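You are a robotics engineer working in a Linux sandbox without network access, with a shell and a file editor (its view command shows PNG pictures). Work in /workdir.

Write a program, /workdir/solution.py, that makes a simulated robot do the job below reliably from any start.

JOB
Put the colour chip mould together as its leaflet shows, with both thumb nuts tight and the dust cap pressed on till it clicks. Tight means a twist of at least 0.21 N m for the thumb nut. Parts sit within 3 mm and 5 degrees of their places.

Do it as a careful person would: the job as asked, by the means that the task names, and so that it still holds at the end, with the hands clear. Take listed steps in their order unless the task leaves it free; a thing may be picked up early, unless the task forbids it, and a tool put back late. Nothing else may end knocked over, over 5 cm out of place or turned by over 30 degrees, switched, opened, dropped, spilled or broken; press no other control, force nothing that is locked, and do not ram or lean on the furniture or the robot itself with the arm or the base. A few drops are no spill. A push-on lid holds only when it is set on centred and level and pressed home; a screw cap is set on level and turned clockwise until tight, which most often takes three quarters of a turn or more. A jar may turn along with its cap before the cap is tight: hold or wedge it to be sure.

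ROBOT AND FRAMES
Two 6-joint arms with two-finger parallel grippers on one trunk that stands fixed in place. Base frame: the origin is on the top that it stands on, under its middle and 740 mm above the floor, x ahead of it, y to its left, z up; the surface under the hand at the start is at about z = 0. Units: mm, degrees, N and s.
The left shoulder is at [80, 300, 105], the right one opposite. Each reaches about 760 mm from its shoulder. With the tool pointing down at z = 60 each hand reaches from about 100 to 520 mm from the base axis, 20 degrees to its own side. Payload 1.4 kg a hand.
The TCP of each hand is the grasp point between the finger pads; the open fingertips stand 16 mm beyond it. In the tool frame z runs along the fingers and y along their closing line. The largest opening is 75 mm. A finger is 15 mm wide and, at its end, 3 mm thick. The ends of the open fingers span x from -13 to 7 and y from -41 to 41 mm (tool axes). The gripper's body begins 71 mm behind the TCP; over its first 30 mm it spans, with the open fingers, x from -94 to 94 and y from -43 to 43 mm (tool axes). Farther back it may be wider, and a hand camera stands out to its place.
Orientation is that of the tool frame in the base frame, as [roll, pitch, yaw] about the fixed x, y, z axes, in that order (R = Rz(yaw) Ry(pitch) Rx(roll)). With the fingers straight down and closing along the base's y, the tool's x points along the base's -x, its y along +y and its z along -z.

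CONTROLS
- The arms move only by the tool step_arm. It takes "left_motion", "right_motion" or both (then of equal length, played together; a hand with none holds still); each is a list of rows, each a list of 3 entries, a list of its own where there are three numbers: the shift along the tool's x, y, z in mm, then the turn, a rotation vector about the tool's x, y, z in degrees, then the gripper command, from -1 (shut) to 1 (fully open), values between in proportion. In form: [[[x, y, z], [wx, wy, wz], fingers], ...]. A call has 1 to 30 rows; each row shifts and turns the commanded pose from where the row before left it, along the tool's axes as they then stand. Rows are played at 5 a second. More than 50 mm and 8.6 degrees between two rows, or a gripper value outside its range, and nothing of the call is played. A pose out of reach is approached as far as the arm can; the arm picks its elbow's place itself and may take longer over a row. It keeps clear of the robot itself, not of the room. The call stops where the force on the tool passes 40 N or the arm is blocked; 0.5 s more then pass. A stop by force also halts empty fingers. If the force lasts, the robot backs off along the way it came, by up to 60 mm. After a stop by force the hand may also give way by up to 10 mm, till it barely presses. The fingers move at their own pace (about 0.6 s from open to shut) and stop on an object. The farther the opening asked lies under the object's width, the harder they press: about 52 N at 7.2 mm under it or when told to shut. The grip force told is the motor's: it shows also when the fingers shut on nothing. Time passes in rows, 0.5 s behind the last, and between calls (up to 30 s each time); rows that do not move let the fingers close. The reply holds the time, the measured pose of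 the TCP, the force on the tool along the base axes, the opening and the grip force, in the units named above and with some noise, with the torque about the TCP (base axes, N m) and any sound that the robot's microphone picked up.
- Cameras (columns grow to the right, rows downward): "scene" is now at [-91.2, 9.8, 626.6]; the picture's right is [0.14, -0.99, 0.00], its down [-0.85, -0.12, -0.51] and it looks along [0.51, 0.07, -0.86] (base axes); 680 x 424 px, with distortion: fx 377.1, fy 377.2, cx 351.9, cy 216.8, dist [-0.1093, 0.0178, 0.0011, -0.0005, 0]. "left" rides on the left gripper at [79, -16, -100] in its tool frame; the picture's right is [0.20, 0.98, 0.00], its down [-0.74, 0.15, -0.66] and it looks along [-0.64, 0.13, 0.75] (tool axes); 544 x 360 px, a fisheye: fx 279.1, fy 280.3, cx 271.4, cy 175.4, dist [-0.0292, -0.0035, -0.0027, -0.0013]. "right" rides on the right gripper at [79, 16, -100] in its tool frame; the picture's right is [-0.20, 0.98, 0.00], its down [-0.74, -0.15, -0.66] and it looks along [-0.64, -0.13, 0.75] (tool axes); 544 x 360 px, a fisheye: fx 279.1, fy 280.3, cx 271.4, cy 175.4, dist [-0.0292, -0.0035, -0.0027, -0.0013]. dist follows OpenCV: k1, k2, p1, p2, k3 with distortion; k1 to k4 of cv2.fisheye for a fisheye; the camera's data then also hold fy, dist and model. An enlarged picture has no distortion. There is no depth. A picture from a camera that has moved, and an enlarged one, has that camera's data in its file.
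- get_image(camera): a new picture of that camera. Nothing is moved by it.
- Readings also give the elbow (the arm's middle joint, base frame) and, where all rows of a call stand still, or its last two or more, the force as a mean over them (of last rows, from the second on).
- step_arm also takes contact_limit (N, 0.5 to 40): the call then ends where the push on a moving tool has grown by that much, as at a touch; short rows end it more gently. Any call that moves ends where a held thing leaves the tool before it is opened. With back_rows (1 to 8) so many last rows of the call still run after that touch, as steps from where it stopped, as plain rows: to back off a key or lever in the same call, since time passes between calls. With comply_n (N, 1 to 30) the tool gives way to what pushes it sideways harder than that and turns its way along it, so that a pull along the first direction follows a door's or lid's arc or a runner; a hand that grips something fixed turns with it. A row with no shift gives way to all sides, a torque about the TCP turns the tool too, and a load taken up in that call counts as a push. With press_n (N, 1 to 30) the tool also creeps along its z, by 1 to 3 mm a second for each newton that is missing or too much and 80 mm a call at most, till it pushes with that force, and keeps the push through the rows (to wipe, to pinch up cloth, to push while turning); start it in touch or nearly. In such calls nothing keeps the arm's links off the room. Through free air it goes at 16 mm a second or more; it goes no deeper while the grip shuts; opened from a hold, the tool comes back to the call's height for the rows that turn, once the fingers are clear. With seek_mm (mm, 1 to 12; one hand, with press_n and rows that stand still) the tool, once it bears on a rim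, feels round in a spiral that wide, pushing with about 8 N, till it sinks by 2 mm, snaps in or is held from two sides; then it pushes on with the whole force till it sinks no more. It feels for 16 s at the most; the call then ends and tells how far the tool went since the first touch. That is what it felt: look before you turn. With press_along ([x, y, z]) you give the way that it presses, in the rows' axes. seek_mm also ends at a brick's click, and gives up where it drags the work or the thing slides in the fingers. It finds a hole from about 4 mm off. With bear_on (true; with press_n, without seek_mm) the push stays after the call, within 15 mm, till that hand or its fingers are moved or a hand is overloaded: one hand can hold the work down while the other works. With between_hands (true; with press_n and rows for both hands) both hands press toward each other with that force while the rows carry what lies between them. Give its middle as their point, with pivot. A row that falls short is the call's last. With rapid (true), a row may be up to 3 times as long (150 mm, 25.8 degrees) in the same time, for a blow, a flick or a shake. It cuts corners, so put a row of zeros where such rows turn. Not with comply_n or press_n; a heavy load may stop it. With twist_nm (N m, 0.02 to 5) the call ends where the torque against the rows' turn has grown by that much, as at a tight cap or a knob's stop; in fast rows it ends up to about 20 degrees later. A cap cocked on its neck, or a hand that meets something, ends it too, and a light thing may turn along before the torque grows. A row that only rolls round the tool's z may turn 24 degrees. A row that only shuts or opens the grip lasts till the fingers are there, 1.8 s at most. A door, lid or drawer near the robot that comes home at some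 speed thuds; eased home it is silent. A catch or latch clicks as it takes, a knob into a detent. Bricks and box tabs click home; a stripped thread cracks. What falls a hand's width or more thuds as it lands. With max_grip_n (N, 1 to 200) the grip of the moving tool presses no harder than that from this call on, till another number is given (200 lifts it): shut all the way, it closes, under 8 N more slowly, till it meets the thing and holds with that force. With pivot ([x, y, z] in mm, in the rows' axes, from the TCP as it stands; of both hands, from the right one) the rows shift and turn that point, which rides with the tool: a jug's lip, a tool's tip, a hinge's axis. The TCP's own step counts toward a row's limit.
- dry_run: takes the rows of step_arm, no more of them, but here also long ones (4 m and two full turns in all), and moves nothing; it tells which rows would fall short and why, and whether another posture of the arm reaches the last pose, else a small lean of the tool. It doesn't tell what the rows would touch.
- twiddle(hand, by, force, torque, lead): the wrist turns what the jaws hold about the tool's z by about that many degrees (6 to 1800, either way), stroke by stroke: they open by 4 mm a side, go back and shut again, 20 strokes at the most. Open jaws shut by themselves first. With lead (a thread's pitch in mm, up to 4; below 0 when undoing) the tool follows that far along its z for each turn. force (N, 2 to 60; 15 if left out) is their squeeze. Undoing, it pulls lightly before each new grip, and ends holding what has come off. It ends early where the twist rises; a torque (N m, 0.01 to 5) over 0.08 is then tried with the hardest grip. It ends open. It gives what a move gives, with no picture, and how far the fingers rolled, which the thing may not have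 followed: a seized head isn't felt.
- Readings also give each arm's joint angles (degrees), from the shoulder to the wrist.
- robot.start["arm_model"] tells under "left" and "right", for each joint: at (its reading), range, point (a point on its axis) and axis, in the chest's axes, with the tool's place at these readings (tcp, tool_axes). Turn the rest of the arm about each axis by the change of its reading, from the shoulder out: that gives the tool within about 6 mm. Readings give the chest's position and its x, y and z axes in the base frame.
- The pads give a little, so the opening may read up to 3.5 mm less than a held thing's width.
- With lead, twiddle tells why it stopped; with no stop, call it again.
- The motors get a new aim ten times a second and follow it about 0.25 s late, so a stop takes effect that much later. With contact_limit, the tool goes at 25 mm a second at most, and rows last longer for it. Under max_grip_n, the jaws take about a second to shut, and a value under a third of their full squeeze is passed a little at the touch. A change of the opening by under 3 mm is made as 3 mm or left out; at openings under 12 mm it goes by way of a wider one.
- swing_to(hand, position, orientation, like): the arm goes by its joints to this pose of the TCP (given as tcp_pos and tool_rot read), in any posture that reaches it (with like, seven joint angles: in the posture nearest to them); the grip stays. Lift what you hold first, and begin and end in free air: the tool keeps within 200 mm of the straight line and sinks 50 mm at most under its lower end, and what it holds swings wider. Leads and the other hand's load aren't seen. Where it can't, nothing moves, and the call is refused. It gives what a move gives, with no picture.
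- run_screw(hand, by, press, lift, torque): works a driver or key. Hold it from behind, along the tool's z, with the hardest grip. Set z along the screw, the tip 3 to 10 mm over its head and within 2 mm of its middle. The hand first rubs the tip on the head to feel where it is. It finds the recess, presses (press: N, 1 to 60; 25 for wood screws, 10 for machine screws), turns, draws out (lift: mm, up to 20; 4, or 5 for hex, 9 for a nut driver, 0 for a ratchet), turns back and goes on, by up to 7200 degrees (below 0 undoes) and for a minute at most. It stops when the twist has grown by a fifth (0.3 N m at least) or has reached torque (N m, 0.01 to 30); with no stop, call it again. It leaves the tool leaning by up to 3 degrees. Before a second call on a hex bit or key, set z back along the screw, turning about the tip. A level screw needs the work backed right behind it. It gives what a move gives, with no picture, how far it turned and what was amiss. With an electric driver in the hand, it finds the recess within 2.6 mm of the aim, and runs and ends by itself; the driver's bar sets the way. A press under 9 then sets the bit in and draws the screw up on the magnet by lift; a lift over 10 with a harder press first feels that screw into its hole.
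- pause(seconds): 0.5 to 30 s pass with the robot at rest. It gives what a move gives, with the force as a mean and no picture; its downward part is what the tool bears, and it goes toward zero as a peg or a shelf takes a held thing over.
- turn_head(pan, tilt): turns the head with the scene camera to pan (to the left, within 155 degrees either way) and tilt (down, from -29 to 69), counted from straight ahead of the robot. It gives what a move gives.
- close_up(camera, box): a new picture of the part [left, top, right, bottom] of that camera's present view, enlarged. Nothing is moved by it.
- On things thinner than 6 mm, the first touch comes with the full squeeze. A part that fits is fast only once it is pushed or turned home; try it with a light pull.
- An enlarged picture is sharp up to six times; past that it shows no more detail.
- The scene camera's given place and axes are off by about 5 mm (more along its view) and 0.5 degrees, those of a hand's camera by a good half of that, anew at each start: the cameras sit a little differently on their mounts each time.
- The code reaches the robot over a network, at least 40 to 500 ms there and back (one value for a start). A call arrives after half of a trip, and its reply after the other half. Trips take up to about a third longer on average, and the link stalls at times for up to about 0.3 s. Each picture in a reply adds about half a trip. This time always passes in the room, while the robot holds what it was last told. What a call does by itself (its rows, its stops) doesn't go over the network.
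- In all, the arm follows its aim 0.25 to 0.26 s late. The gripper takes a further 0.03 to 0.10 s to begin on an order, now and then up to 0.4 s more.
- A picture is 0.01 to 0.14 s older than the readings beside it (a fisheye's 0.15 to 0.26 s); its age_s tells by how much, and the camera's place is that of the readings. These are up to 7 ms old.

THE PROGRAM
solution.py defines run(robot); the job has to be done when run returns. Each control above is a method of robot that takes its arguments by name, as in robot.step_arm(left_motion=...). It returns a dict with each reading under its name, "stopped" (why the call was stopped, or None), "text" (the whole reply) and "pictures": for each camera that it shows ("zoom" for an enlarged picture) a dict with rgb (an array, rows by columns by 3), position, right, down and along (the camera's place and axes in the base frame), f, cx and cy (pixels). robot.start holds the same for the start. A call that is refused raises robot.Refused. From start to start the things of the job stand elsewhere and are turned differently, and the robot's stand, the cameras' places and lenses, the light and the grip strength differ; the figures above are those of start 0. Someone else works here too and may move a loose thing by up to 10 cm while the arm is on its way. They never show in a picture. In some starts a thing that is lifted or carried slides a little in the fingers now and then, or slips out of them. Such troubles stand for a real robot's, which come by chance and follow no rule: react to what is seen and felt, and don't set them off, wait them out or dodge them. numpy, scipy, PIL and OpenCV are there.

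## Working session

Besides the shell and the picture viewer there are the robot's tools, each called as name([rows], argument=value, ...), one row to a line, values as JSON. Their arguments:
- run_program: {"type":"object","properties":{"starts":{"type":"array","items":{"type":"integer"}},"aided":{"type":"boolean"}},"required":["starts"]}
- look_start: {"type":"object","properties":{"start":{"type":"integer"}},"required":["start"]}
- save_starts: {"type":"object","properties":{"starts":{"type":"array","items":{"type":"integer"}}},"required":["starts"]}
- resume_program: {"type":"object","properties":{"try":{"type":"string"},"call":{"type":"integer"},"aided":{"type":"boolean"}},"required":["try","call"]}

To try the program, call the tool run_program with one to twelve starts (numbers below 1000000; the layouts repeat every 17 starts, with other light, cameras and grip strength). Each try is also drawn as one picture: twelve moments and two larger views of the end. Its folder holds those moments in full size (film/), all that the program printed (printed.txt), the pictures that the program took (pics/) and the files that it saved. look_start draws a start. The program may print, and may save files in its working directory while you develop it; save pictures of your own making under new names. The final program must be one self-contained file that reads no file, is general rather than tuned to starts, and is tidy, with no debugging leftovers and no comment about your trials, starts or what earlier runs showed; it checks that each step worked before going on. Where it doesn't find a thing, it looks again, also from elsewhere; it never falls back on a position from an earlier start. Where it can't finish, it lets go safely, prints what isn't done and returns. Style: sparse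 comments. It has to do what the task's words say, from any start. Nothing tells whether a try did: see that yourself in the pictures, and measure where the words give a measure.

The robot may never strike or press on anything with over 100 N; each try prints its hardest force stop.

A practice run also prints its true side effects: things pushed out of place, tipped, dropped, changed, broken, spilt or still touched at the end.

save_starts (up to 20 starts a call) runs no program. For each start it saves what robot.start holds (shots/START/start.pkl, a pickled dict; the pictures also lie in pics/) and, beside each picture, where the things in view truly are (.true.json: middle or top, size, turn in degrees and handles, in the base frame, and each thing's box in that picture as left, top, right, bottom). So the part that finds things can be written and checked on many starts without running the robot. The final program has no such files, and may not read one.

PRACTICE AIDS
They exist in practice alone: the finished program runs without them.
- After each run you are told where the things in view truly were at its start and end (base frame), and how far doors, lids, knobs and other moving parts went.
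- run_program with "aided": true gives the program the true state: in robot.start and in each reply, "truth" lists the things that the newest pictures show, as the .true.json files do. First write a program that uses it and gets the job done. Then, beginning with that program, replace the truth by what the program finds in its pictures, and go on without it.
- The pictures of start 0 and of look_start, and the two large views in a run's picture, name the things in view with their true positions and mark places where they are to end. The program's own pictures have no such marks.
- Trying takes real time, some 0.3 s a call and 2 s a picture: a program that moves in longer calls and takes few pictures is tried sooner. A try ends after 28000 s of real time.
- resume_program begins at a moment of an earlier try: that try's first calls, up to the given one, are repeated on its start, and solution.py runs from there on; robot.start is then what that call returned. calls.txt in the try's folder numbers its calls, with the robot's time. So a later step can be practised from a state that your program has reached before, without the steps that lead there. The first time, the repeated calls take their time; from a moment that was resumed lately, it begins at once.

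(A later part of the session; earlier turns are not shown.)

```bash
cd /workdir; python3 -c "
import json
for s in range(17):
    d=json.load(open(f'shots/{s}/pics/000_scene.true.json'))
    print('--- start',s)
    for t in d['things']:
        print('  ',t['name'],t['centre'],t.get('size'),'yaw',t.get('yaw'),'tilt',t.get('tilt'),t.get('foot_top_z'), {k:v for k,v in t.items() if k not in ('name','centre','size','yaw','tilt','foot_top_z','box','corners','own_corners','top_z','lies_open','neck')})
"
```

```text
--- start 0
   mould bolster [245.0, -35.0, 42.0] [190.0, 76.0, 68.0] yaw -90.0 tilt 0 [8.0, 76.0] {}
   cavity insert [107.0, 60.0, 13.0] [36.0, 42.0, 26.0] yaw 86.0 tilt 0 [0.0, 26.0] {}
   guide pin [427.0, 242.0, 29.0] [12.0, 12.0, 42.0] yaw -52.0 tilt 0 [8.0, 50.0] {}
   core pin [426.0, 187.0, 23.0] [10.0, 10.0, 29.0] yaw 95.0 tilt 0 [8.0, 37.0] {}
   cavity insert [265.0, 238.0, 21.0] [36.0, 42.0, 26.0] yaw 6.0 tilt 0 [8.0, 34.0] {}
   guide pin [461.0, -15.0, 29.0] [12.0, 12.0, 42.0] yaw -37.0 tilt 0 [8.0, 50.0] {}
   core pin [480.0, 49.0, 9.0] [10.0, 10.0, 29.0] yaw 95.0 tilt 83 [0.0, 17.0] {}
   runner block [115.0, -38.0, 13.0] [20.0, 42.0, 26.0] yaw -75.0 tilt 0 [0.0, 26.0] {}
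   top plate [390.0, -55.0, 23.0] [190.0, 52.0, 14.0] yaw -90.0 tilt 0 [16.0, 30.0] {}
   sprue bush [453.0, -351.0, 25.0] [24.0, 24.0, 34.0] yaw -113.0 tilt 0 [8.0, 42.0] {}
   locating ring [363.0, -252.0, 14.0] [44.0, 44.0, 11.0] yaw 6.0 tilt 0 [8.0, 19.0] {}
   dust cap [452.0, -127.0, 16.0] [30.0, 30.0, 16.0] yaw -146.0 tilt 0 [8.0, 24.0] {}
   thumb nut [157.0, -121.0, 13.0] [28.0, 28.0, 18.0] yaw 79.0 tilt 53 [-7.0, 32.0] {}
   thumb nut [177.0, -187.0, 17.0] [28.0, 28.0, 18.0] yaw 115.0 tilt 0 [8.0, 26.0] {}
   orange t-shirt [353.0, 414.0, 32.0] None yaw None tilt None None {}
   folded orange t-shirt [281.0, -478.0, 31.0] [215.0, 244.0, 21.0] yaw -89.0 tilt 0 [21.0, 41.0] {}
--- start 1
   mould bolster [245.0, -35.0, 42.0] [190.0, 76.0, 68.0] yaw -90.0 tilt 0 [8.0, 76.0] {}
   cavity insert [107.0, 52.0, 13.0] [36.0, 42.0, 26.0] yaw 94.0 tilt 0 [0.0, 26.0] {}
   guide pin [413.0, 312.0, 7.0] [12.0, 12.0, 42.0] yaw 1.0 tilt 87 [-1.0, 15.0] {}
   core pin [446.0, 185.0, 23.0] [10.0, 10.0, 29.0] yaw 66.0 tilt 0 [8.0, 37.0] {}
   cavity insert [322.0, 119.0, 21.0] [36.0, 42.0, 26.0] yaw 153.0 tilt 0 [8.0, 34.0] {}
   guide pin [456.0, 151.0, 29.0] [12.0, 12.0, 42.0] yaw 101.0 tilt 0 [8.0, 50.0] {}
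   core pin [483.0, 234.0, 5.0] [10.0, 10.0, 29.0] yaw 90.0 tilt 90 [-1.0, 11.0] {}
   runner block [189.0, 270.0, 21.0] [20.0, 42.0, 26.0] yaw -165.0 tilt 0 [8.0, 34.0] {}
   top plate [390.0, -55.0, 23.0] [190.0, 52.0, 14.0] yaw -90.0 tilt 0 [16.0, 30.0] {}
   sprue bush [444.0, 112.0, 25.0] [24.0, 24.0, 34.0] yaw -137.0 tilt 0 [8.0, 42.0] {}
   locating ring [171.0, -207.0, 14.0] [44.0, 44.0, 11.0] yaw 16.0 tilt 0 [8.0, 19.0] {}
   dust cap [166.0, -146.0, 16.0] [30.0, 30.0, 16.0] yaw 124.0 tilt 0 [8.0, 24.0] {}
   thumb nut [247.0, -267.0, 17.0] [28.0, 28.0, 18.0] yaw 45.0 tilt 0 [8.0, 26.0] {}
   thumb nut [338.0, -249.0, 17.0] [28.0, 28.0, 18.0] yaw -87.0 tilt 0 [8.0, 26.0] {}
   orange t-shirt [353.0, 414.0, 32.0] None yaw None tilt None None {}
   folded orange t-shirt [281.0, -478.0, 31.0] [215.0, 244.0, 21.0] yaw -89.0 tilt 0 [21.0, 41.0] {}
--- start 2
   mould bolster [245.0, 115.0, 42.0] [190.0, 76.0, 68.0] yaw -90.0 tilt 0 [8.0, 76.0] {}
   cavity insert [87.0, 110.0, 13.0] [36.0, 42.0, 26.0] yaw 114.0 tilt 0 [0.0, 26.0] {}
   guide pin [452.0, 297.0, 29.0] [12.0, 12.0, 42.0] yaw -168.0 tilt 0 [8.0, 50.0] {}
   core pin [472.0, 335.0, 15.0] [10.0, 10.0, 29.0] yaw -9.0 tilt 0 [0.0, 29.0] {}
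   guide pin [431.0, 390.0, 29.0] [12.0, 12.0, 42.0] yaw -164.0 tilt 0 [8.0, 50.0] {}
   core pin [444.0, 161.0, 23.0] [10.0, 10.0, 29.0] yaw 126.0 tilt 0 [8.0, 37.0] {}
   runner block [273.0, 337.0, 21.0] [20.0, 42.0, 26.0] yaw -54.0 tilt 0 [8.0, 34.0] {}
   top plate [390.0, 95.0, 23.0] [190.0, 52.0, 14.0] yaw -90.0 tilt 0 [16.0, 30.0] {}
   sprue bush [175.0, -83.0, 25.0] [24.0, 24.0, 34.0] yaw 0.0 tilt 0 [8.0, 42.0] {}
   locating ring [330.0, -89.0, 14.0] [44.0, 44.0, 11.0] yaw -10.0 tilt 0 [8.0, 19.0] {}
   dust cap [301.0, -162.0, 16.0] [30.0, 30.0, 16.0] yaw 113.0 tilt 0 [8.0, 24.0] {}
   thumb nut [156.0, 27.0, 10.0] [28.0, 28.0, 18.0] yaw 110.0 tilt 7 [-1.0, 21.0] {}
   thumb nut [474.0, -150.0, 12.0] [28.0, 28.0, 18.0] yaw -78.0 tilt 47 [-7.0, 31.0] {}
   folded orange t-shirt [281.0, -328.0, 31.0] [215.0, 244.0, 21.0] yaw -89.0 tilt 0 [21.0, 41.0] {}
   folded orange t-shirt [279.0, -336.0, 10.0] [215.0, 244.0, 21.0] yaw -91.0 tilt 0 [-2.0, 22.0] {}
   blue kit board [315.0, 115.0, 12.0] [640.0, 300.0, 24.0] yaw -90.0 tilt 0 [0.0, 24.0] {}
--- start 3
   mould bolster [146.0, 131.0, 40.0] [190.0, 76.0, 68.0] yaw -87.0 tilt 8 [0.0, 79.0] {}
   cavity insert [256.0, 157.0, 21.0] [36.0, 42.0, 26.0] yaw 105.0 tilt 0 [8.0, 34.0] {}
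   guide pin [447.0, 168.0, 29.0] [12.0, 12.0, 42.0] yaw 105.0 tilt 0 [8.0, 50.0] {}
   core pin [448.0, 246.0, 23.0] [10.0, 10.0, 29.0] yaw -121.0 tilt 0 [8.0, 37.0] {}
   cavity insert [154.0, 288.0, 19.0] [36.0, 42.0, 26.0] yaw -31.0 tilt 14 [0.0, 38.0] {}
   guide pin [451.0, 139.0, 29.0] [12.0, 12.0, 42.0] yaw -62.0 tilt 0 [8.0, 50.0] {}
   core pin [486.0, -138.0, 12.0] [10.0, 10.0, 29.0] yaw -46.0 tilt 54 [-2.0, 26.0] {}
   runner block [335.0, 312.0, 21.0] [20.0, 42.0, 26.0] yaw -177.0 tilt 0 [8.0, 34.0] {}
   top plate [390.0, -5.0, 23.0] [190.0, 52.0, 14.0] yaw -90.0 tilt 0 [16.0, 30.0] {}
   sprue bush [384.0, -264.0, 25.0] [24.0, 24.0, 34.0] yaw -136.0 tilt 0 [8.0, 42.0] {}
   locating ring [321.0, -260.0, 14.0] [44.0, 44.0, 11.0] yaw -174.0 tilt 0 [8.0, 19.0] {}
   dust cap [157.0, -280.0, 13.0] [30.0, 30.0, 16.0] yaw 10.0 tilt 24 [-1.0, 27.0] {}
   thumb nut [461.0, -230.0, 17.0] [28.0, 28.0, 18.0] yaw 57.0 tilt 0 [8.0, 26.0] {}
   thumb nut [231.0, -268.0, 17.0] [28.0, 28.0, 18.0] yaw -32.0 tilt 0 [8.0, 26.0] {}
   orange t-shirt [353.0, 464.0, 32.0] None yaw None tilt None None {}
   folded orange t-shirt [281.0, -428.0, 31.0] [215.0, 244.0, 21.0] yaw -89.0 tilt 0 [21.0, 41.0] {}
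--- start 4
   mould bolster [245.0, 15.0, 42.0] [190.0, 76.0, 68.0] yaw -90.0 tilt 0 [8.0, 76.0] {}
   cavity insert [265.0, 240.0, 21.0] [36.0, 42.0, 26.0] yaw 43.0 tilt 0 [8.0, 34.0] {}
   guide pin [446.0, 298.0, 29.0] [12.0, 12.0, 42.0] yaw -15.0 tilt 0 [8.0, 50.0] {}
   core pin [452.0, 54.0, 23.0] [10.0, 10.0, 29.0] yaw -49.0 tilt 0 [8.0, 37.0] {}
   cavity insert [168.0, 241.0, 21.0] [36.0, 42.0, 26.0] yaw -110.0 tilt 0 [8.0, 34.0] {}
   guide pin [444.0, 177.0, 29.0] [12.0, 12.0, 42.0] yaw 179.0 tilt 0 [8.0, 50.0] {}
   core pin [473.0, 306.0, 15.0] [10.0, 10.0, 29.0] yaw 165.0 tilt 0 [0.0, 29.0] {}
   runner block [167.0, 116.0, 21.0] [20.0, 42.0, 26.0] yaw 76.0 tilt 0 [8.0, 34.0] {}
   top plate [390.0, -5.0, 23.0] [190.0, 52.0, 14.0] yaw -90.0 tilt 0 [16.0, 30.0] {}
   sprue bush [311.0, -270.0, 25.0] [24.0, 24.0, 34.0] yaw 28.0 tilt 0 [8.0, 42.0] {}
   locating ring [398.0, -187.0, 14.0] [44.0, 44.0, 11.0] yaw -170.0 tilt 0 [8.0, 19.0] {}
   dust cap [458.0, 12.0, 16.0] [30.0, 30.0, 16.0] yaw 130.0 tilt 0 [8.0, 24.0] {}
   thumb nut [149.0, -42.0, 12.0] [28.0, 28.0, 18.0] yaw 124.0 tilt 50 [-9.0, 33.0] {}
   thumb nut [169.0, -166.0, 17.0] [28.0, 28.0, 18.0] yaw -84.0 tilt 0 [8.0, 26.0] {}
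   orange t-shirt [353.0, 464.0, 32.0] None yaw None tilt None None {}
   folded orange t-shirt [281.0, -428.0, 31.0] [215.0, 244.0, 21.0] yaw -89.0 tilt 0 [21.0, 41.0] {}
--- start 5
   mould bolster [245.0, 15.0, 42.0] [190.0, 76.0, 68.0] yaw -90.0 tilt 0 [8.0, 76.0] {}
   cavity insert [325.0, 260.0, 21.0] [36.0, 42.0, 26.0] yaw 32.0 tilt 0 [8.0, 34.0] {}
   guide pin [438.0, 51.0, 29.0] [12.0, 12.0, 42.0] yaw -82.0 tilt 0 [8.0, 50.0] {}
   core pin [457.0, 313.0, 23.0] [10.0, 10.0, 29.0] yaw 85.0 tilt 0 [8.0, 37.0] {}
   cavity insert [331.0, 187.0, 21.0] [36.0, 42.0, 26.0] yaw -41.0 tilt 0 [8.0, 34.0] {}
   guide pin [450.0, 135.0, 29.0] [12.0, 12.0, 42.0] yaw -58.0 tilt 0 [8.0, 50.0] {}
   core pin [471.0, 221.0, 15.0] [10.0, 10.0, 29.0] yaw 32.0 tilt 0 [0.0, 29.0] {}
   runner block [89.0, 58.0, 13.0] [20.0, 42.0, 26.0] yaw -96.0 tilt 0 [0.0, 26.0] {}
   top plate [390.0, -5.0, 23.0] [190.0, 52.0, 14.0] yaw -90.0 tilt 0 [16.0, 30.0] {}
   sprue bush [299.0, -175.0, 25.0] [24.0, 24.0, 34.0] yaw -95.0 tilt 0 [8.0, 42.0] {}
   locating ring [394.0, -260.0, 14.0] [44.0, 44.0, 11.0] yaw -96.0 tilt 0 [8.0, 19.0] {}
   dust cap [311.0, -269.0, 16.0] [30.0, 30.0, 16.0] yaw -100.0 tilt 0 [8.0, 24.0] {}
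   thumb nut [156.0, -70.0, 10.0] [28.0, 28.0, 18.0] yaw -94.0 tilt 7 [-1.0, 21.0] {}
   thumb nut [213.0, -179.0, 17.0] [28.0, 28.0, 18.0] yaw -178.0 tilt 0 [8.0, 26.0] {}
   orange t-shirt [353.0, 464.0, 32.0] None yaw None tilt None None {}
   folded orange t-shirt [281.0, -428.0, 31.0] [215.0, 244.0, 21.0] yaw -89.0 tilt 0 [21.0, 41.0] {}
--- start 6
   mould bolster [245.0, -185.0, 42.0] [190.0, 76.0, 68.0] yaw -90.0 tilt 0 [8.0, 76.0] {}
   cavity insert [323.0, 9.0, 21.0] [36.0, 42.0, 26.0] yaw -9.0 tilt 0 [8.0, 34.0] {}
   guide pin [428.0, 121.0, 29.0] [12.0, 12.0, 42.0] yaw 162.0 tilt 0 [8.0, 50.0] {}
   core pin [473.0, 46.0, 15.0] [10.0, 10.0, 29.0] yaw -2.0 tilt 0 [0.0, 29.0] {}
   cavity insert [353.0, 81.0, 21.0] [36.0, 42.0, 26.0] yaw -127.0 tilt 0 [8.0, 34.0] {}
   guide pin [444.0, -248.0, 29.0] [12.0, 12.0, 42.0] yaw -80.0 tilt 0 [8.0, 50.0] {}
   core pin [437.0, -78.0, 23.0] [10.0, 10.0, 29.0] yaw -14.0 tilt 0 [8.0, 37.0] {}
   runner block [104.0, 14.0, 13.0] [20.0, 42.0, 26.0] yaw 148.0 tilt 0 [0.0, 26.0] {}
   top plate [390.0, -205.0, 23.0] [190.0, 52.0, 14.0] yaw -90.0 tilt 0 [16.0, 30.0] {}
   sprue bush [270.0, -446.0, 25.0] [24.0, 24.0, 34.0] yaw 142.0 tilt 0 [8.0, 42.0] {}
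   locating ring [402.0, -409.0, 14.0] [44.0, 44.0, 11.0] yaw 85.0 tilt 0 [8.0, 19.0] {}
   dust cap [337.0, -468.0, 16.0] [30.0, 30.0, 16.0] yaw 25.0 tilt 0 [8.0, 24.0] {}
   thumb nut [179.0, -409.0, 17.0] [28.0, 28.0, 18.0] yaw 160.0 tilt 0 [8.0, 26.0] {}
   thumb nut [166.0, -358.0, 17.0] [28.0, 28.0, 18.0] yaw 135.0 tilt 0 [8.0, 26.0] {}
   orange t-shirt [353.0, 264.0, 32.0] None yaw None tilt None None {}
   folded orange t-shirt [281.0, -628.0, 31.0] [215.0, 244.0, 21.0] yaw -89.0 tilt 0 [21.0, 41.0] {}
--- start 7
   mould bolster [245.0, -85.0, 42.0] [190.0, 76.0, 68.0] yaw -90.0 tilt 0 [8.0, 76.0] {}
   cavity insert [80.0, -52.0, 13.0] [36.0, 42.0, 26.0] yaw 140.0 tilt 0 [0.0, 26.0] {}
   guide pin [444.0, -30.0, 29.0] [12.0, 12.0, 42.0] yaw 99.0 tilt 0 [8.0, 50.0] {}
   core pin [457.0, 148.0, 23.0] [10.0, 10.0, 29.0] yaw 41.0 tilt 0 [8.0, 37.0] {}
   cavity insert [152.0, 22.0, 18.0] [36.0, 42.0, 26.0] yaw 46.0 tilt 13 [0.0, 37.0] {}
   guide pin [486.0, 175.0, 6.0] [12.0, 12.0, 42.0] yaw -90.0 tilt 90 [-1.0, 13.0] {}
   core pin [473.0, -178.0, 15.0] [10.0, 10.0, 29.0] yaw -80.0 tilt 0 [0.0, 29.0] {}
   runner block [264.0, 154.0, 21.0] [20.0, 42.0, 26.0] yaw -73.0 tilt 0 [8.0, 34.0] {}
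   top plate [390.0, -105.0, 23.0] [190.0, 52.0, 14.0] yaw -90.0 tilt 0 [16.0, 30.0] {}
   sprue bush [454.0, -234.0, 25.0] [24.0, 24.0, 34.0] yaw -95.0 tilt 0 [8.0, 42.0] {}
   locating ring [259.0, -372.0, 14.0] [44.0, 44.0, 11.0] yaw 79.0 tilt 0 [8.0, 19.0] {}
   thumb nut [453.0, -421.0, 14.0] [28.0, 28.0, 18.0] yaw 178.0 tilt 90 [-4.0, 31.0] {}
   thumb nut [174.0, -153.0, 17.0] [28.0, 28.0, 18.0] yaw -55.0 tilt 0 [8.0, 26.0] {}
   orange t-shirt [353.0, 364.0, 32.0] None yaw None tilt None None {}
   blue kit board [315.0, -85.0, 12.0] [640.0, 300.0, 24.0] yaw -90.0 tilt 0 [0.0, 24.0] {}
   mould leaflet [590.0, -102.0, 133.0] [420.0, 193.0, 265.0] yaw -90.0 tilt 0 [0.0, 265.0] {}
--- start 8
   mould bolster [245.0, 15.0, 42.0] [190.0, 76.0, 68.0] yaw -90.0 tilt 0 [8.0, 76.0] {}
   cavity insert [156.0, 50.0, 19.0] [36.0, 42.0, 26.0] yaw 97.0 tilt 17 [0.0, 38.0] {}
   guide pin [421.0, 206.0, 29.0] [12.0, 12.0, 42.0] yaw -80.0 tilt 0 [8.0, 50.0] {}
   core pin [436.0, 255.0, 23.0] [10.0, 10.0, 29.0] yaw -23.0 tilt 0 [8.0, 37.0] {}
   cavity insert [252.0, 332.0, 21.0] [36.0, 42.0, 26.0] yaw 67.0 tilt 0 [8.0, 34.0] {}
   guide pin [426.0, 327.0, 29.0] [12.0, 12.0, 42.0] yaw 81.0 tilt 0 [8.0, 50.0] {}
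   core pin [427.0, 145.0, 23.0] [10.0, 10.0, 29.0] yaw -76.0 tilt 0 [8.0, 37.0] {}
   runner block [200.0, 221.0, 21.0] [20.0, 42.0, 26.0] yaw 156.0 tilt 0 [8.0, 34.0] {}
   top plate [390.0, -5.0, 23.0] [190.0, 52.0, 14.0] yaw -90.0 tilt 0 [16.0, 30.0] {}
   sprue bush [448.0, -255.0, 25.0] [24.0, 24.0, 34.0] yaw -75.0 tilt 0 [8.0, 42.0] {}
   locating ring [330.0, -258.0, 14.0] [44.0, 44.0, 11.0] yaw -167.0 tilt 0 [8.0, 19.0] {}
   dust cap [397.0, -249.0, 16.0] [30.0, 30.0, 16.0] yaw -90.0 tilt 0 [8.0, 24.0] {}
   thumb nut [184.0, -117.0, 17.0] [28.0, 28.0, 18.0] yaw 1.0 tilt 0 [8.0, 26.0] {}
   thumb nut [156.0, -3.0, 12.0] [28.0, 28.0, 18.0] yaw -29.0 tilt 46 [-7.0, 31.0] {}
   orange t-shirt [353.0, 464.0, 32.0] None yaw None tilt None None {}
   folded orange t-shirt [281.0, -428.0, 31.0] [215.0, 244.0, 21.0] yaw -89.0 tilt 0 [21.0, 41.0] {}
--- start 9
   mould bolster [245.0, -85.0, 42.0] [190.0, 76.0, 68.0] yaw -90.0 tilt 0 [8.0, 76.0] {}
   cavity insert [185.0, 115.0, 21.0] [36.0, 42.0, 26.0] yaw 137.0 tilt 0 [8.0, 34.0] {}
   guide pin [451.0, 115.0, 29.0] [12.0, 12.0, 42.0] yaw 145.0 tilt 0 [8.0, 50.0] {}
   core pin [445.0, 0.0, 23.0] [10.0, 10.0, 29.0] yaw 109.0 tilt 0 [8.0, 37.0] {}
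   cavity insert [150.0, -26.0, 18.0] [36.0, 42.0, 26.0] yaw 108.0 tilt 13 [0.0, 36.0] {}
   guide pin [458.0, 73.0, 29.0] [12.0, 12.0, 42.0] yaw 30.0 tilt 0 [8.0, 50.0] {}
   core pin [423.0, 185.0, 23.0] [10.0, 10.0, 29.0] yaw 126.0 tilt 0 [8.0, 37.0] {}
   runner block [199.0, 261.0, 10.0] [20.0, 42.0, 26.0] yaw -35.0 tilt 90 [0.0, 20.0] {}
   top plate [390.0, -105.0, 23.0] [190.0, 52.0, 14.0] yaw -90.0 tilt 0 [16.0, 30.0] {}
   sprue bush [201.0, -363.0, 25.0] [24.0, 24.0, 34.0] yaw 179.0 tilt 0 [8.0, 42.0] {}
   locating ring [158.0, -165.0, 12.0] [44.0, 44.0, 11.0] yaw -88.0 tilt 17 [0.0, 23.0] {}
   dust cap [382.0, -380.0, 16.0] [30.0, 30.0, 16.0] yaw -8.0 tilt 0 [8.0, 24.0] {}
   thumb nut [179.0, -224.0, 17.0] [28.0, 28.0, 18.0] yaw 79.0 tilt 0 [8.0, 26.0] {}
   thumb nut [156.0, -316.0, 10.0] [28.0, 28.0, 18.0] yaw -63.0 tilt 7 [-1.0, 21.0] {}
   orange t-shirt [353.0, 364.0, 32.0] None yaw None tilt None None {}
   blue kit board [315.0, -85.0, 12.0] [640.0, 300.0, 24.0] yaw -90.0 tilt 0 [0.0, 24.0] {}
--- start 10
   mould bolster [244.0, 28.0, 42.0] [190.0, 76.0, 68.0] yaw -90.0 tilt 0 [8.0, 76.0] {}
   guide pin [487.0, 268.0, 6.0] [12.0, 12.0, 42.0] yaw 95.0 tilt 90 [-1.0, 13.0] {}
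   core pin [168.0, -35.0, 23.0] [10.0, 10.0, 29.0] yaw 71.0 tilt 0 [8.0, 37.0] {}
   cavity insert [332.0, 288.0, 21.0] [36.0, 42.0, 26.0] yaw -166.0 tilt 0 [8.0, 34.0] {}
   guide pin [473.0, 300.0, 21.0] [12.0, 12.0, 42.0] yaw 126.0 tilt 0 [0.0, 42.0] {}
   core pin [187.0, -64.0, 23.0] [10.0, 10.0, 29.0] yaw 18.0 tilt 0 [8.0, 37.0] {}
   runner block [280.0, 257.0, 21.0] [20.0, 42.0, 26.0] yaw 16.0 tilt 0 [8.0, 34.0] {}
   top plate [389.0, 7.0, 23.0] [190.0, 52.0, 14.0] yaw -90.0 tilt 0 [16.0, 30.0] {}
   sprue bush [435.0, -119.0, 25.0] [24.0, 24.0, 34.0] yaw 166.0 tilt 0 [8.0, 42.0] {}
   locating ring [356.0, -234.0, 14.0] [44.0, 44.0, 11.0] yaw 8.0 tilt 0 [8.0, 19.0] {}
   dust cap [195.0, -217.0, 16.0] [30.0, 30.0, 16.0] yaw -108.0 tilt 0 [8.0, 24.0] {}
   thumb nut [446.0, -164.0, 17.0] [28.0, 28.0, 18.0] yaw -103.0 tilt 0 [8.0, 26.0] {}
   thumb nut [289.0, -241.0, 17.0] [28.0, 28.0, 18.0] yaw -34.0 tilt 0 [8.0, 26.0] {}
   orange t-shirt [353.0, 464.0, 32.0] None yaw None tilt None None {}
   folded orange t-shirt [281.0, -428.0, 31.0] [215.0, 244.0, 21.0] yaw -89.0 tilt 0 [21.0, 41.0] {}
   folded orange t-shirt [279.0, -436.0, 10.0] [215.0, 244.0, 21.0] yaw -91.0 tilt 0 [-2.0, 22.0] {}
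--- start 11
   mould bolster [245.0, 15.0, 42.0] [190.0, 76.0, 68.0] yaw -90.0 tilt 0 [8.0, 76.0] {}
   cavity insert [43.0, 123.0, 13.0] [36.0, 42.0, 26.0] yaw 25.0 tilt 0 [0.0, 26.0] {}
   guide pin [464.0, 116.0, 29.0] [12.0, 12.0, 42.0] yaw 71.0 tilt 0 [8.0, 50.0] {}
   core pin [435.0, 157.0, 23.0] [10.0, 10.0, 29.0] yaw -172.0 tilt 0 [8.0, 37.0] {}
   cavity insert [236.0, 214.0, 21.0] [36.0, 42.0, 26.0] yaw -97.0 tilt 0 [8.0, 34.0] {}
   guide pin [456.0, 314.0, 29.0] [12.0, 12.0, 42.0] yaw 176.0 tilt 0 [8.0, 50.0] {}
   core pin [427.0, 299.0, 23.0] [10.0, 10.0, 29.0] yaw -14.0 tilt 0 [8.0, 37.0] {}
   runner block [332.0, 280.0, 21.0] [20.0, 42.0, 26.0] yaw 38.0 tilt 0 [8.0, 34.0] {}
   top plate [390.0, -5.0, 23.0] [190.0, 52.0, 14.0] yaw -90.0 tilt 0 [16.0, 30.0] {}
   sprue bush [442.0, -152.0, 25.0] [24.0, 24.0, 34.0] yaw 33.0 tilt 0 [8.0, 42.0] {}
   locating ring [213.0, -241.0, 14.0] [44.0, 44.0, 11.0] yaw 117.0 tilt 0 [8.0, 19.0] {}
   dust cap [338.0, -259.0, 16.0] [30.0, 30.0, 16.0] yaw 20.0 tilt 0 [8.0, 24.0] {}
   thumb nut [179.0, -141.0, 17.0] [28.0, 28.0, 18.0] yaw 37.0 tilt 0 [8.0, 26.0] {}
   thumb nut [447.0, -228.0, 17.0] [28.0, 28.0, 18.0] yaw -92.0 tilt 0 [8.0, 26.0] {}
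   orange t-shirt [353.0, 464.0, 32.0] None yaw None tilt None None {}
   folded orange t-shirt [281.0, -428.0, 31.0] [215.0, 244.0, 21.0] yaw -89.0 tilt 0 [21.0, 41.0] {}
--- start 12
   mould bolster [245.0, 15.0, 42.0] [190.0, 76.0, 68.0] yaw -90.0 tilt 0 [8.0, 76.0] {}
   cavity insert [190.0, 209.0, 21.0] [36.0, 42.0, 26.0] yaw 89.0 tilt 0 [8.0, 34.0] {}
   guide pin [427.0, 290.0, 29.0] [12.0, 12.0, 42.0] yaw 134.0 tilt 0 [8.0, 50.0] {}
   core pin [480.0, 254.0, 5.0] [10.0, 10.0, 29.0] yaw 90.0 tilt 90 [-1.0, 11.0] {}
   cavity insert [158.0, 318.0, 19.0] [36.0, 42.0, 26.0] yaw 171.0 tilt 22 [-1.0, 39.0] {}
   guide pin [473.0, 307.0, 21.0] [12.0, 12.0, 42.0] yaw -180.0 tilt 0 [0.0, 42.0] {}
   core pin [449.0, 51.0, 23.0] [10.0, 10.0, 29.0] yaw 0.0 tilt 0 [8.0, 37.0] {}
   runner block [264.0, 282.0, 21.0] [20.0, 42.0, 26.0] yaw 27.0 tilt 0 [8.0, 34.0] {}
   top plate [390.0, -5.0, 23.0] [190.0, 52.0, 14.0] yaw -90.0 tilt 0 [16.0, 30.0] {}
   sprue bush [167.0, -193.0, 25.0] [24.0, 24.0, 34.0] yaw 7.0 tilt 0 [8.0, 42.0] {}
   locating ring [437.0, -226.0, 14.0] [44.0, 44.0, 11.0] yaw -5.0 tilt 0 [8.0, 19.0] {}
   dust cap [380.0, -216.0, 16.0] [30.0, 30.0, 16.0] yaw -173.0 tilt 0 [8.0, 24.0] {}
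   thumb nut [173.0, -112.0, 17.0] [28.0, 28.0, 18.0] yaw -58.0 tilt 0 [8.0, 26.0] {}
   thumb nut [275.0, -263.0, 17.0] [28.0, 28.0, 18.0] yaw -54.0 tilt 0 [8.0, 26.0] {}
   orange t-shirt [353.0, 464.0, 32.0] None yaw None tilt None None {}
   folded orange t-shirt [281.0, -428.0, 31.0] [215.0, 244.0, 21.0] yaw -89.0 tilt 0 [21.0, 41.0] {}
--- start 13
   mould bolster [243.0, 25.0, 42.0] [190.0, 76.0, 68.0] yaw -91.0 tilt 0 [8.0, 76.0] {}
   cavity insert [306.0, 316.0, 21.0] [36.0, 42.0, 26.0] yaw 1.0 tilt 0 [8.0, 34.0] {}
   guide pin [442.0, 43.0, 29.0] [12.0, 12.0, 42.0] yaw 30.0 tilt 0 [8.0, 50.0] {}
   core pin [483.0, 276.0, 5.0] [10.0, 10.0, 29.0] yaw -100.0 tilt 90 [-1.0, 11.0] {}
   cavity insert [203.0, 213.0, 21.0] [36.0, 42.0, 26.0] yaw 45.0 tilt 0 [8.0, 34.0] {}
   guide pin [449.0, 189.0, 29.0] [12.0, 12.0, 42.0] yaw -145.0 tilt 0 [8.0, 50.0] {}
   core pin [436.0, -48.0, 23.0] [10.0, 10.0, 29.0] yaw -143.0 tilt 0 [8.0, 37.0] {}
   runner block [148.0, 73.0, 17.0] [20.0, 42.0, 26.0] yaw -90.0 tilt 14 [0.0, 35.0] {}
   top plate [387.0, 2.0, 23.0] [190.0, 52.0, 14.0] yaw -91.0 tilt 0 [16.0, 30.0] {}
   sprue bush [190.0, -168.0, 25.0] [24.0, 24.0, 34.0] yaw -99.0 tilt 0 [8.0, 42.0] {}
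   locating ring [155.0, -243.0, 13.0] [44.0, 44.0, 11.0] yaw -12.0 tilt 23 [-2.0, 28.0] {}
   dust cap [288.0, -249.0, 16.0] [30.0, 30.0, 16.0] yaw 90.0 tilt 0 [8.0, 24.0] {}
   thumb nut [277.0, -197.0, 17.0] [28.0, 28.0, 18.0] yaw -102.0 tilt 0 [8.0, 26.0] {}
   thumb nut [445.0, -137.0, 17.0] [28.0, 28.0, 18.0] yaw -18.0 tilt 0 [8.0, 26.0] {}
   orange t-shirt [353.0, 464.0, 32.0] None yaw None tilt None None {}
   folded orange t-shirt [281.0, -428.0, 31.0] [215.0, 244.0, 21.0] yaw -89.0 tilt 0 [21.0, 41.0] {}
--- start 14
   mould bolster [245.0, 15.0, 42.0] [190.0, 76.0, 68.0] yaw -90.0 tilt 0 [8.0, 76.0] {}
   cavity insert [327.0, 312.0, 21.0] [36.0, 42.0, 26.0] yaw -179.0 tilt 0 [8.0, 34.0] {}
   guide pin [426.0, 128.0, 29.0] [12.0, 12.0, 42.0] yaw 27.0 tilt 0 [8.0, 50.0] {}
   core pin [461.0, 320.0, 23.0] [10.0, 10.0, 29.0] yaw 162.0 tilt 0 [8.0, 37.0] {}
   cavity insert [189.0, 328.0, 21.0] [36.0, 42.0, 26.0] yaw -129.0 tilt 0 [8.0, 34.0] {}
   guide pin [440.0, 287.0, 29.0] [12.0, 12.0, 42.0] yaw -55.0 tilt 0 [8.0, 50.0] {}
   core pin [479.0, 118.0, 5.0] [10.0, 10.0, 29.0] yaw -123.0 tilt 90 [-1.0, 11.0] {}
   runner block [152.0, 107.0, 18.0] [20.0, 42.0, 26.0] yaw -120.0 tilt 15 [0.0, 37.0] {}
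   top plate [390.0, -5.0, 23.0] [190.0, 52.0, 14.0] yaw -90.0 tilt 0 [16.0, 30.0] {}
   sprue bush [459.0, -267.0, 25.0] [24.0, 24.0, 34.0] yaw 70.0 tilt 0 [8.0, 42.0] {}
   locating ring [450.0, -198.0, 14.0] [44.0, 44.0, 11.0] yaw 14.0 tilt 0 [8.0, 19.0] {}
   dust cap [338.0, -249.0, 16.0] [30.0, 30.0, 16.0] yaw -114.0 tilt 0 [8.0, 24.0] {}
   thumb nut [168.0, -243.0, 17.0] [28.0, 28.0, 18.0] yaw -60.0 tilt 0 [8.0, 26.0] {}
   thumb nut [257.0, -176.0, 17.0] [28.0, 28.0, 18.0] yaw -173.0 tilt 0 [8.0, 26.0] {}
   orange t-shirt [353.0, 464.0, 32.0] None yaw None tilt None None {}
   folded orange t-shirt [281.0, -428.0, 31.0] [215.0, 244.0, 21.0] yaw -89.0 tilt 0 [21.0, 41.0] {}
--- start 15
   mould bolster [245.0, -85.0, 42.0] [190.0, 76.0, 68.0] yaw -90.0 tilt 0 [8.0, 76.0] {}
   cavity insert [300.0, 57.0, 21.0] [36.0, 42.0, 26.0] yaw -28.0 tilt 0 [8.0, 34.0] {}
   guide pin [472.0, 83.0, 21.0] [12.0, 12.0, 42.0] yaw 136.0 tilt 0 [0.0, 42.0] {}
   core pin [453.0, 208.0, 23.0] [10.0, 10.0, 29.0] yaw 51.0 tilt 0 [8.0, 37.0] {}
   cavity insert [145.0, 195.0, 17.0] [36.0, 42.0, 26.0] yaw -152.0 tilt 11 [0.0, 35.0] {}
   guide pin [440.0, 92.0, 29.0] [12.0, 12.0, 42.0] yaw 65.0 tilt 0 [8.0, 50.0] {}
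   core pin [444.0, 172.0, 23.0] [10.0, 10.0, 29.0] yaw 141.0 tilt 0 [8.0, 37.0] {}
   runner block [141.0, -61.0, 10.0] [20.0, 42.0, 26.0] yaw 2.0 tilt 90 [0.0, 20.0] {}
   top plate [390.0, -105.0, 23.0] [190.0, 52.0, 14.0] yaw -90.0 tilt 0 [16.0, 30.0] {}
   sprue bush [453.0, -344.0, 25.0] [24.0, 24.0, 34.0] yaw -29.0 tilt 0 [8.0, 42.0] {}
   locating ring [399.0, -360.0, 14.0] [44.0, 44.0, 11.0] yaw 81.0 tilt 0 [8.0, 19.0] {}
   dust cap [157.0, -284.0, 13.0] [30.0, 30.0, 16.0] yaw 138.0 tilt 24 [-3.0, 29.0] {}
   thumb nut [447.0, -71.0, 17.0] [28.0, 28.0, 18.0] yaw 112.0 tilt 0 [8.0, 26.0] {}
   thumb nut [294.0, -344.0, 17.0] [28.0, 28.0, 18.0] yaw 123.0 tilt 0 [8.0, 26.0] {}
   orange t-shirt [353.0, 364.0, 32.0] None yaw None tilt None None {}
   blue kit board [315.0, -85.0, 12.0] [640.0, 300.0, 24.0] yaw -90.0 tilt 0 [0.0, 24.0] {}
--- start 16
   mould bolster [242.0, -67.0, 42.0] [190.0, 76.0, 68.0] yaw -91.0 tilt 0 [8.0, 76.0] {}
   cavity insert [146.0, 31.0, 18.0] [36.0, 42.0, 26.0] yaw 105.0 tilt 12 [0.0, 36.0] {}
   guide pin [428.0, 143.0, 29.0] [12.0, 12.0, 42.0] yaw -46.0 tilt 0 [8.0, 50.0] {}
   core pin [456.0, -115.0, 23.0] [10.0, 10.0, 29.0] yaw -71.0 tilt 0 [8.0, 37.0] {}
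   cavity insert [289.0, 137.0, 21.0] [36.0, 42.0, 26.0] yaw 48.0 tilt 0 [8.0, 34.0] {}
   guide pin [454.0, 178.0, 29.0] [12.0, 12.0, 42.0] yaw -92.0 tilt 0 [8.0, 50.0] {}
   core pin [476.0, -80.0, 5.0] [10.0, 10.0, 29.0] yaw 90.0 tilt 90 [-2.0, 12.0] {}
   runner block [224.0, 122.0, 21.0] [20.0, 42.0, 26.0] yaw 32.0 tilt 0 [8.0, 34.0] {}
   top plate [386.0, -90.0, 23.0] [190.0, 52.0, 14.0] yaw -91.0 tilt 0 [16.0, 30.0] {}
   sprue bush [440.0, 8.0, 25.0] [24.0, 24.0, 34.0] yaw -103.0 tilt 0 [8.0, 42.0] {}
   locating ring [328.0, -330.0, 14.0] [44.0, 44.0, 11.0] yaw -43.0 tilt 0 [8.0, 19.0] {}
   dust cap [455.0, -286.0, 16.0] [30.0, 30.0, 16.0] yaw 72.0 tilt 0 [8.0, 24.0] {}
   thumb nut [167.0, -106.0, 17.0] [28.0, 28.0, 18.0] yaw 88.0 tilt 0 [8.0, 26.0] {}
   thumb nut [260.0, -287.0, 17.0] [28.0, 28.0, 18.0] yaw -156.0 tilt 0 [8.0, 26.0] {}
   orange t-shirt [353.0, 364.0, 32.0] None yaw None tilt None None {}
   blue kit board [312.0, -69.0, 12.0] [640.0, 300.0, 24.0] yaw -91.0 tilt 0 [0.0, 24.0] {}
```

```bash
cd /workdir; mkdir -p v; python3 -c "
from PIL import Image
ims=[Image.open(f'shots/{s}/pics/000_scene.png') for s in range(17)]
for k in range(0,17,6):
    W=Image.new('RGB',(680*2,424*3))
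    for i,im in enumerate(ims[k:k+6]): W.paste(im,((i%2)*680,(i//2)*424))
    W.save(f'v/scenes{k}.png')
"
```

```text
(no output)
```

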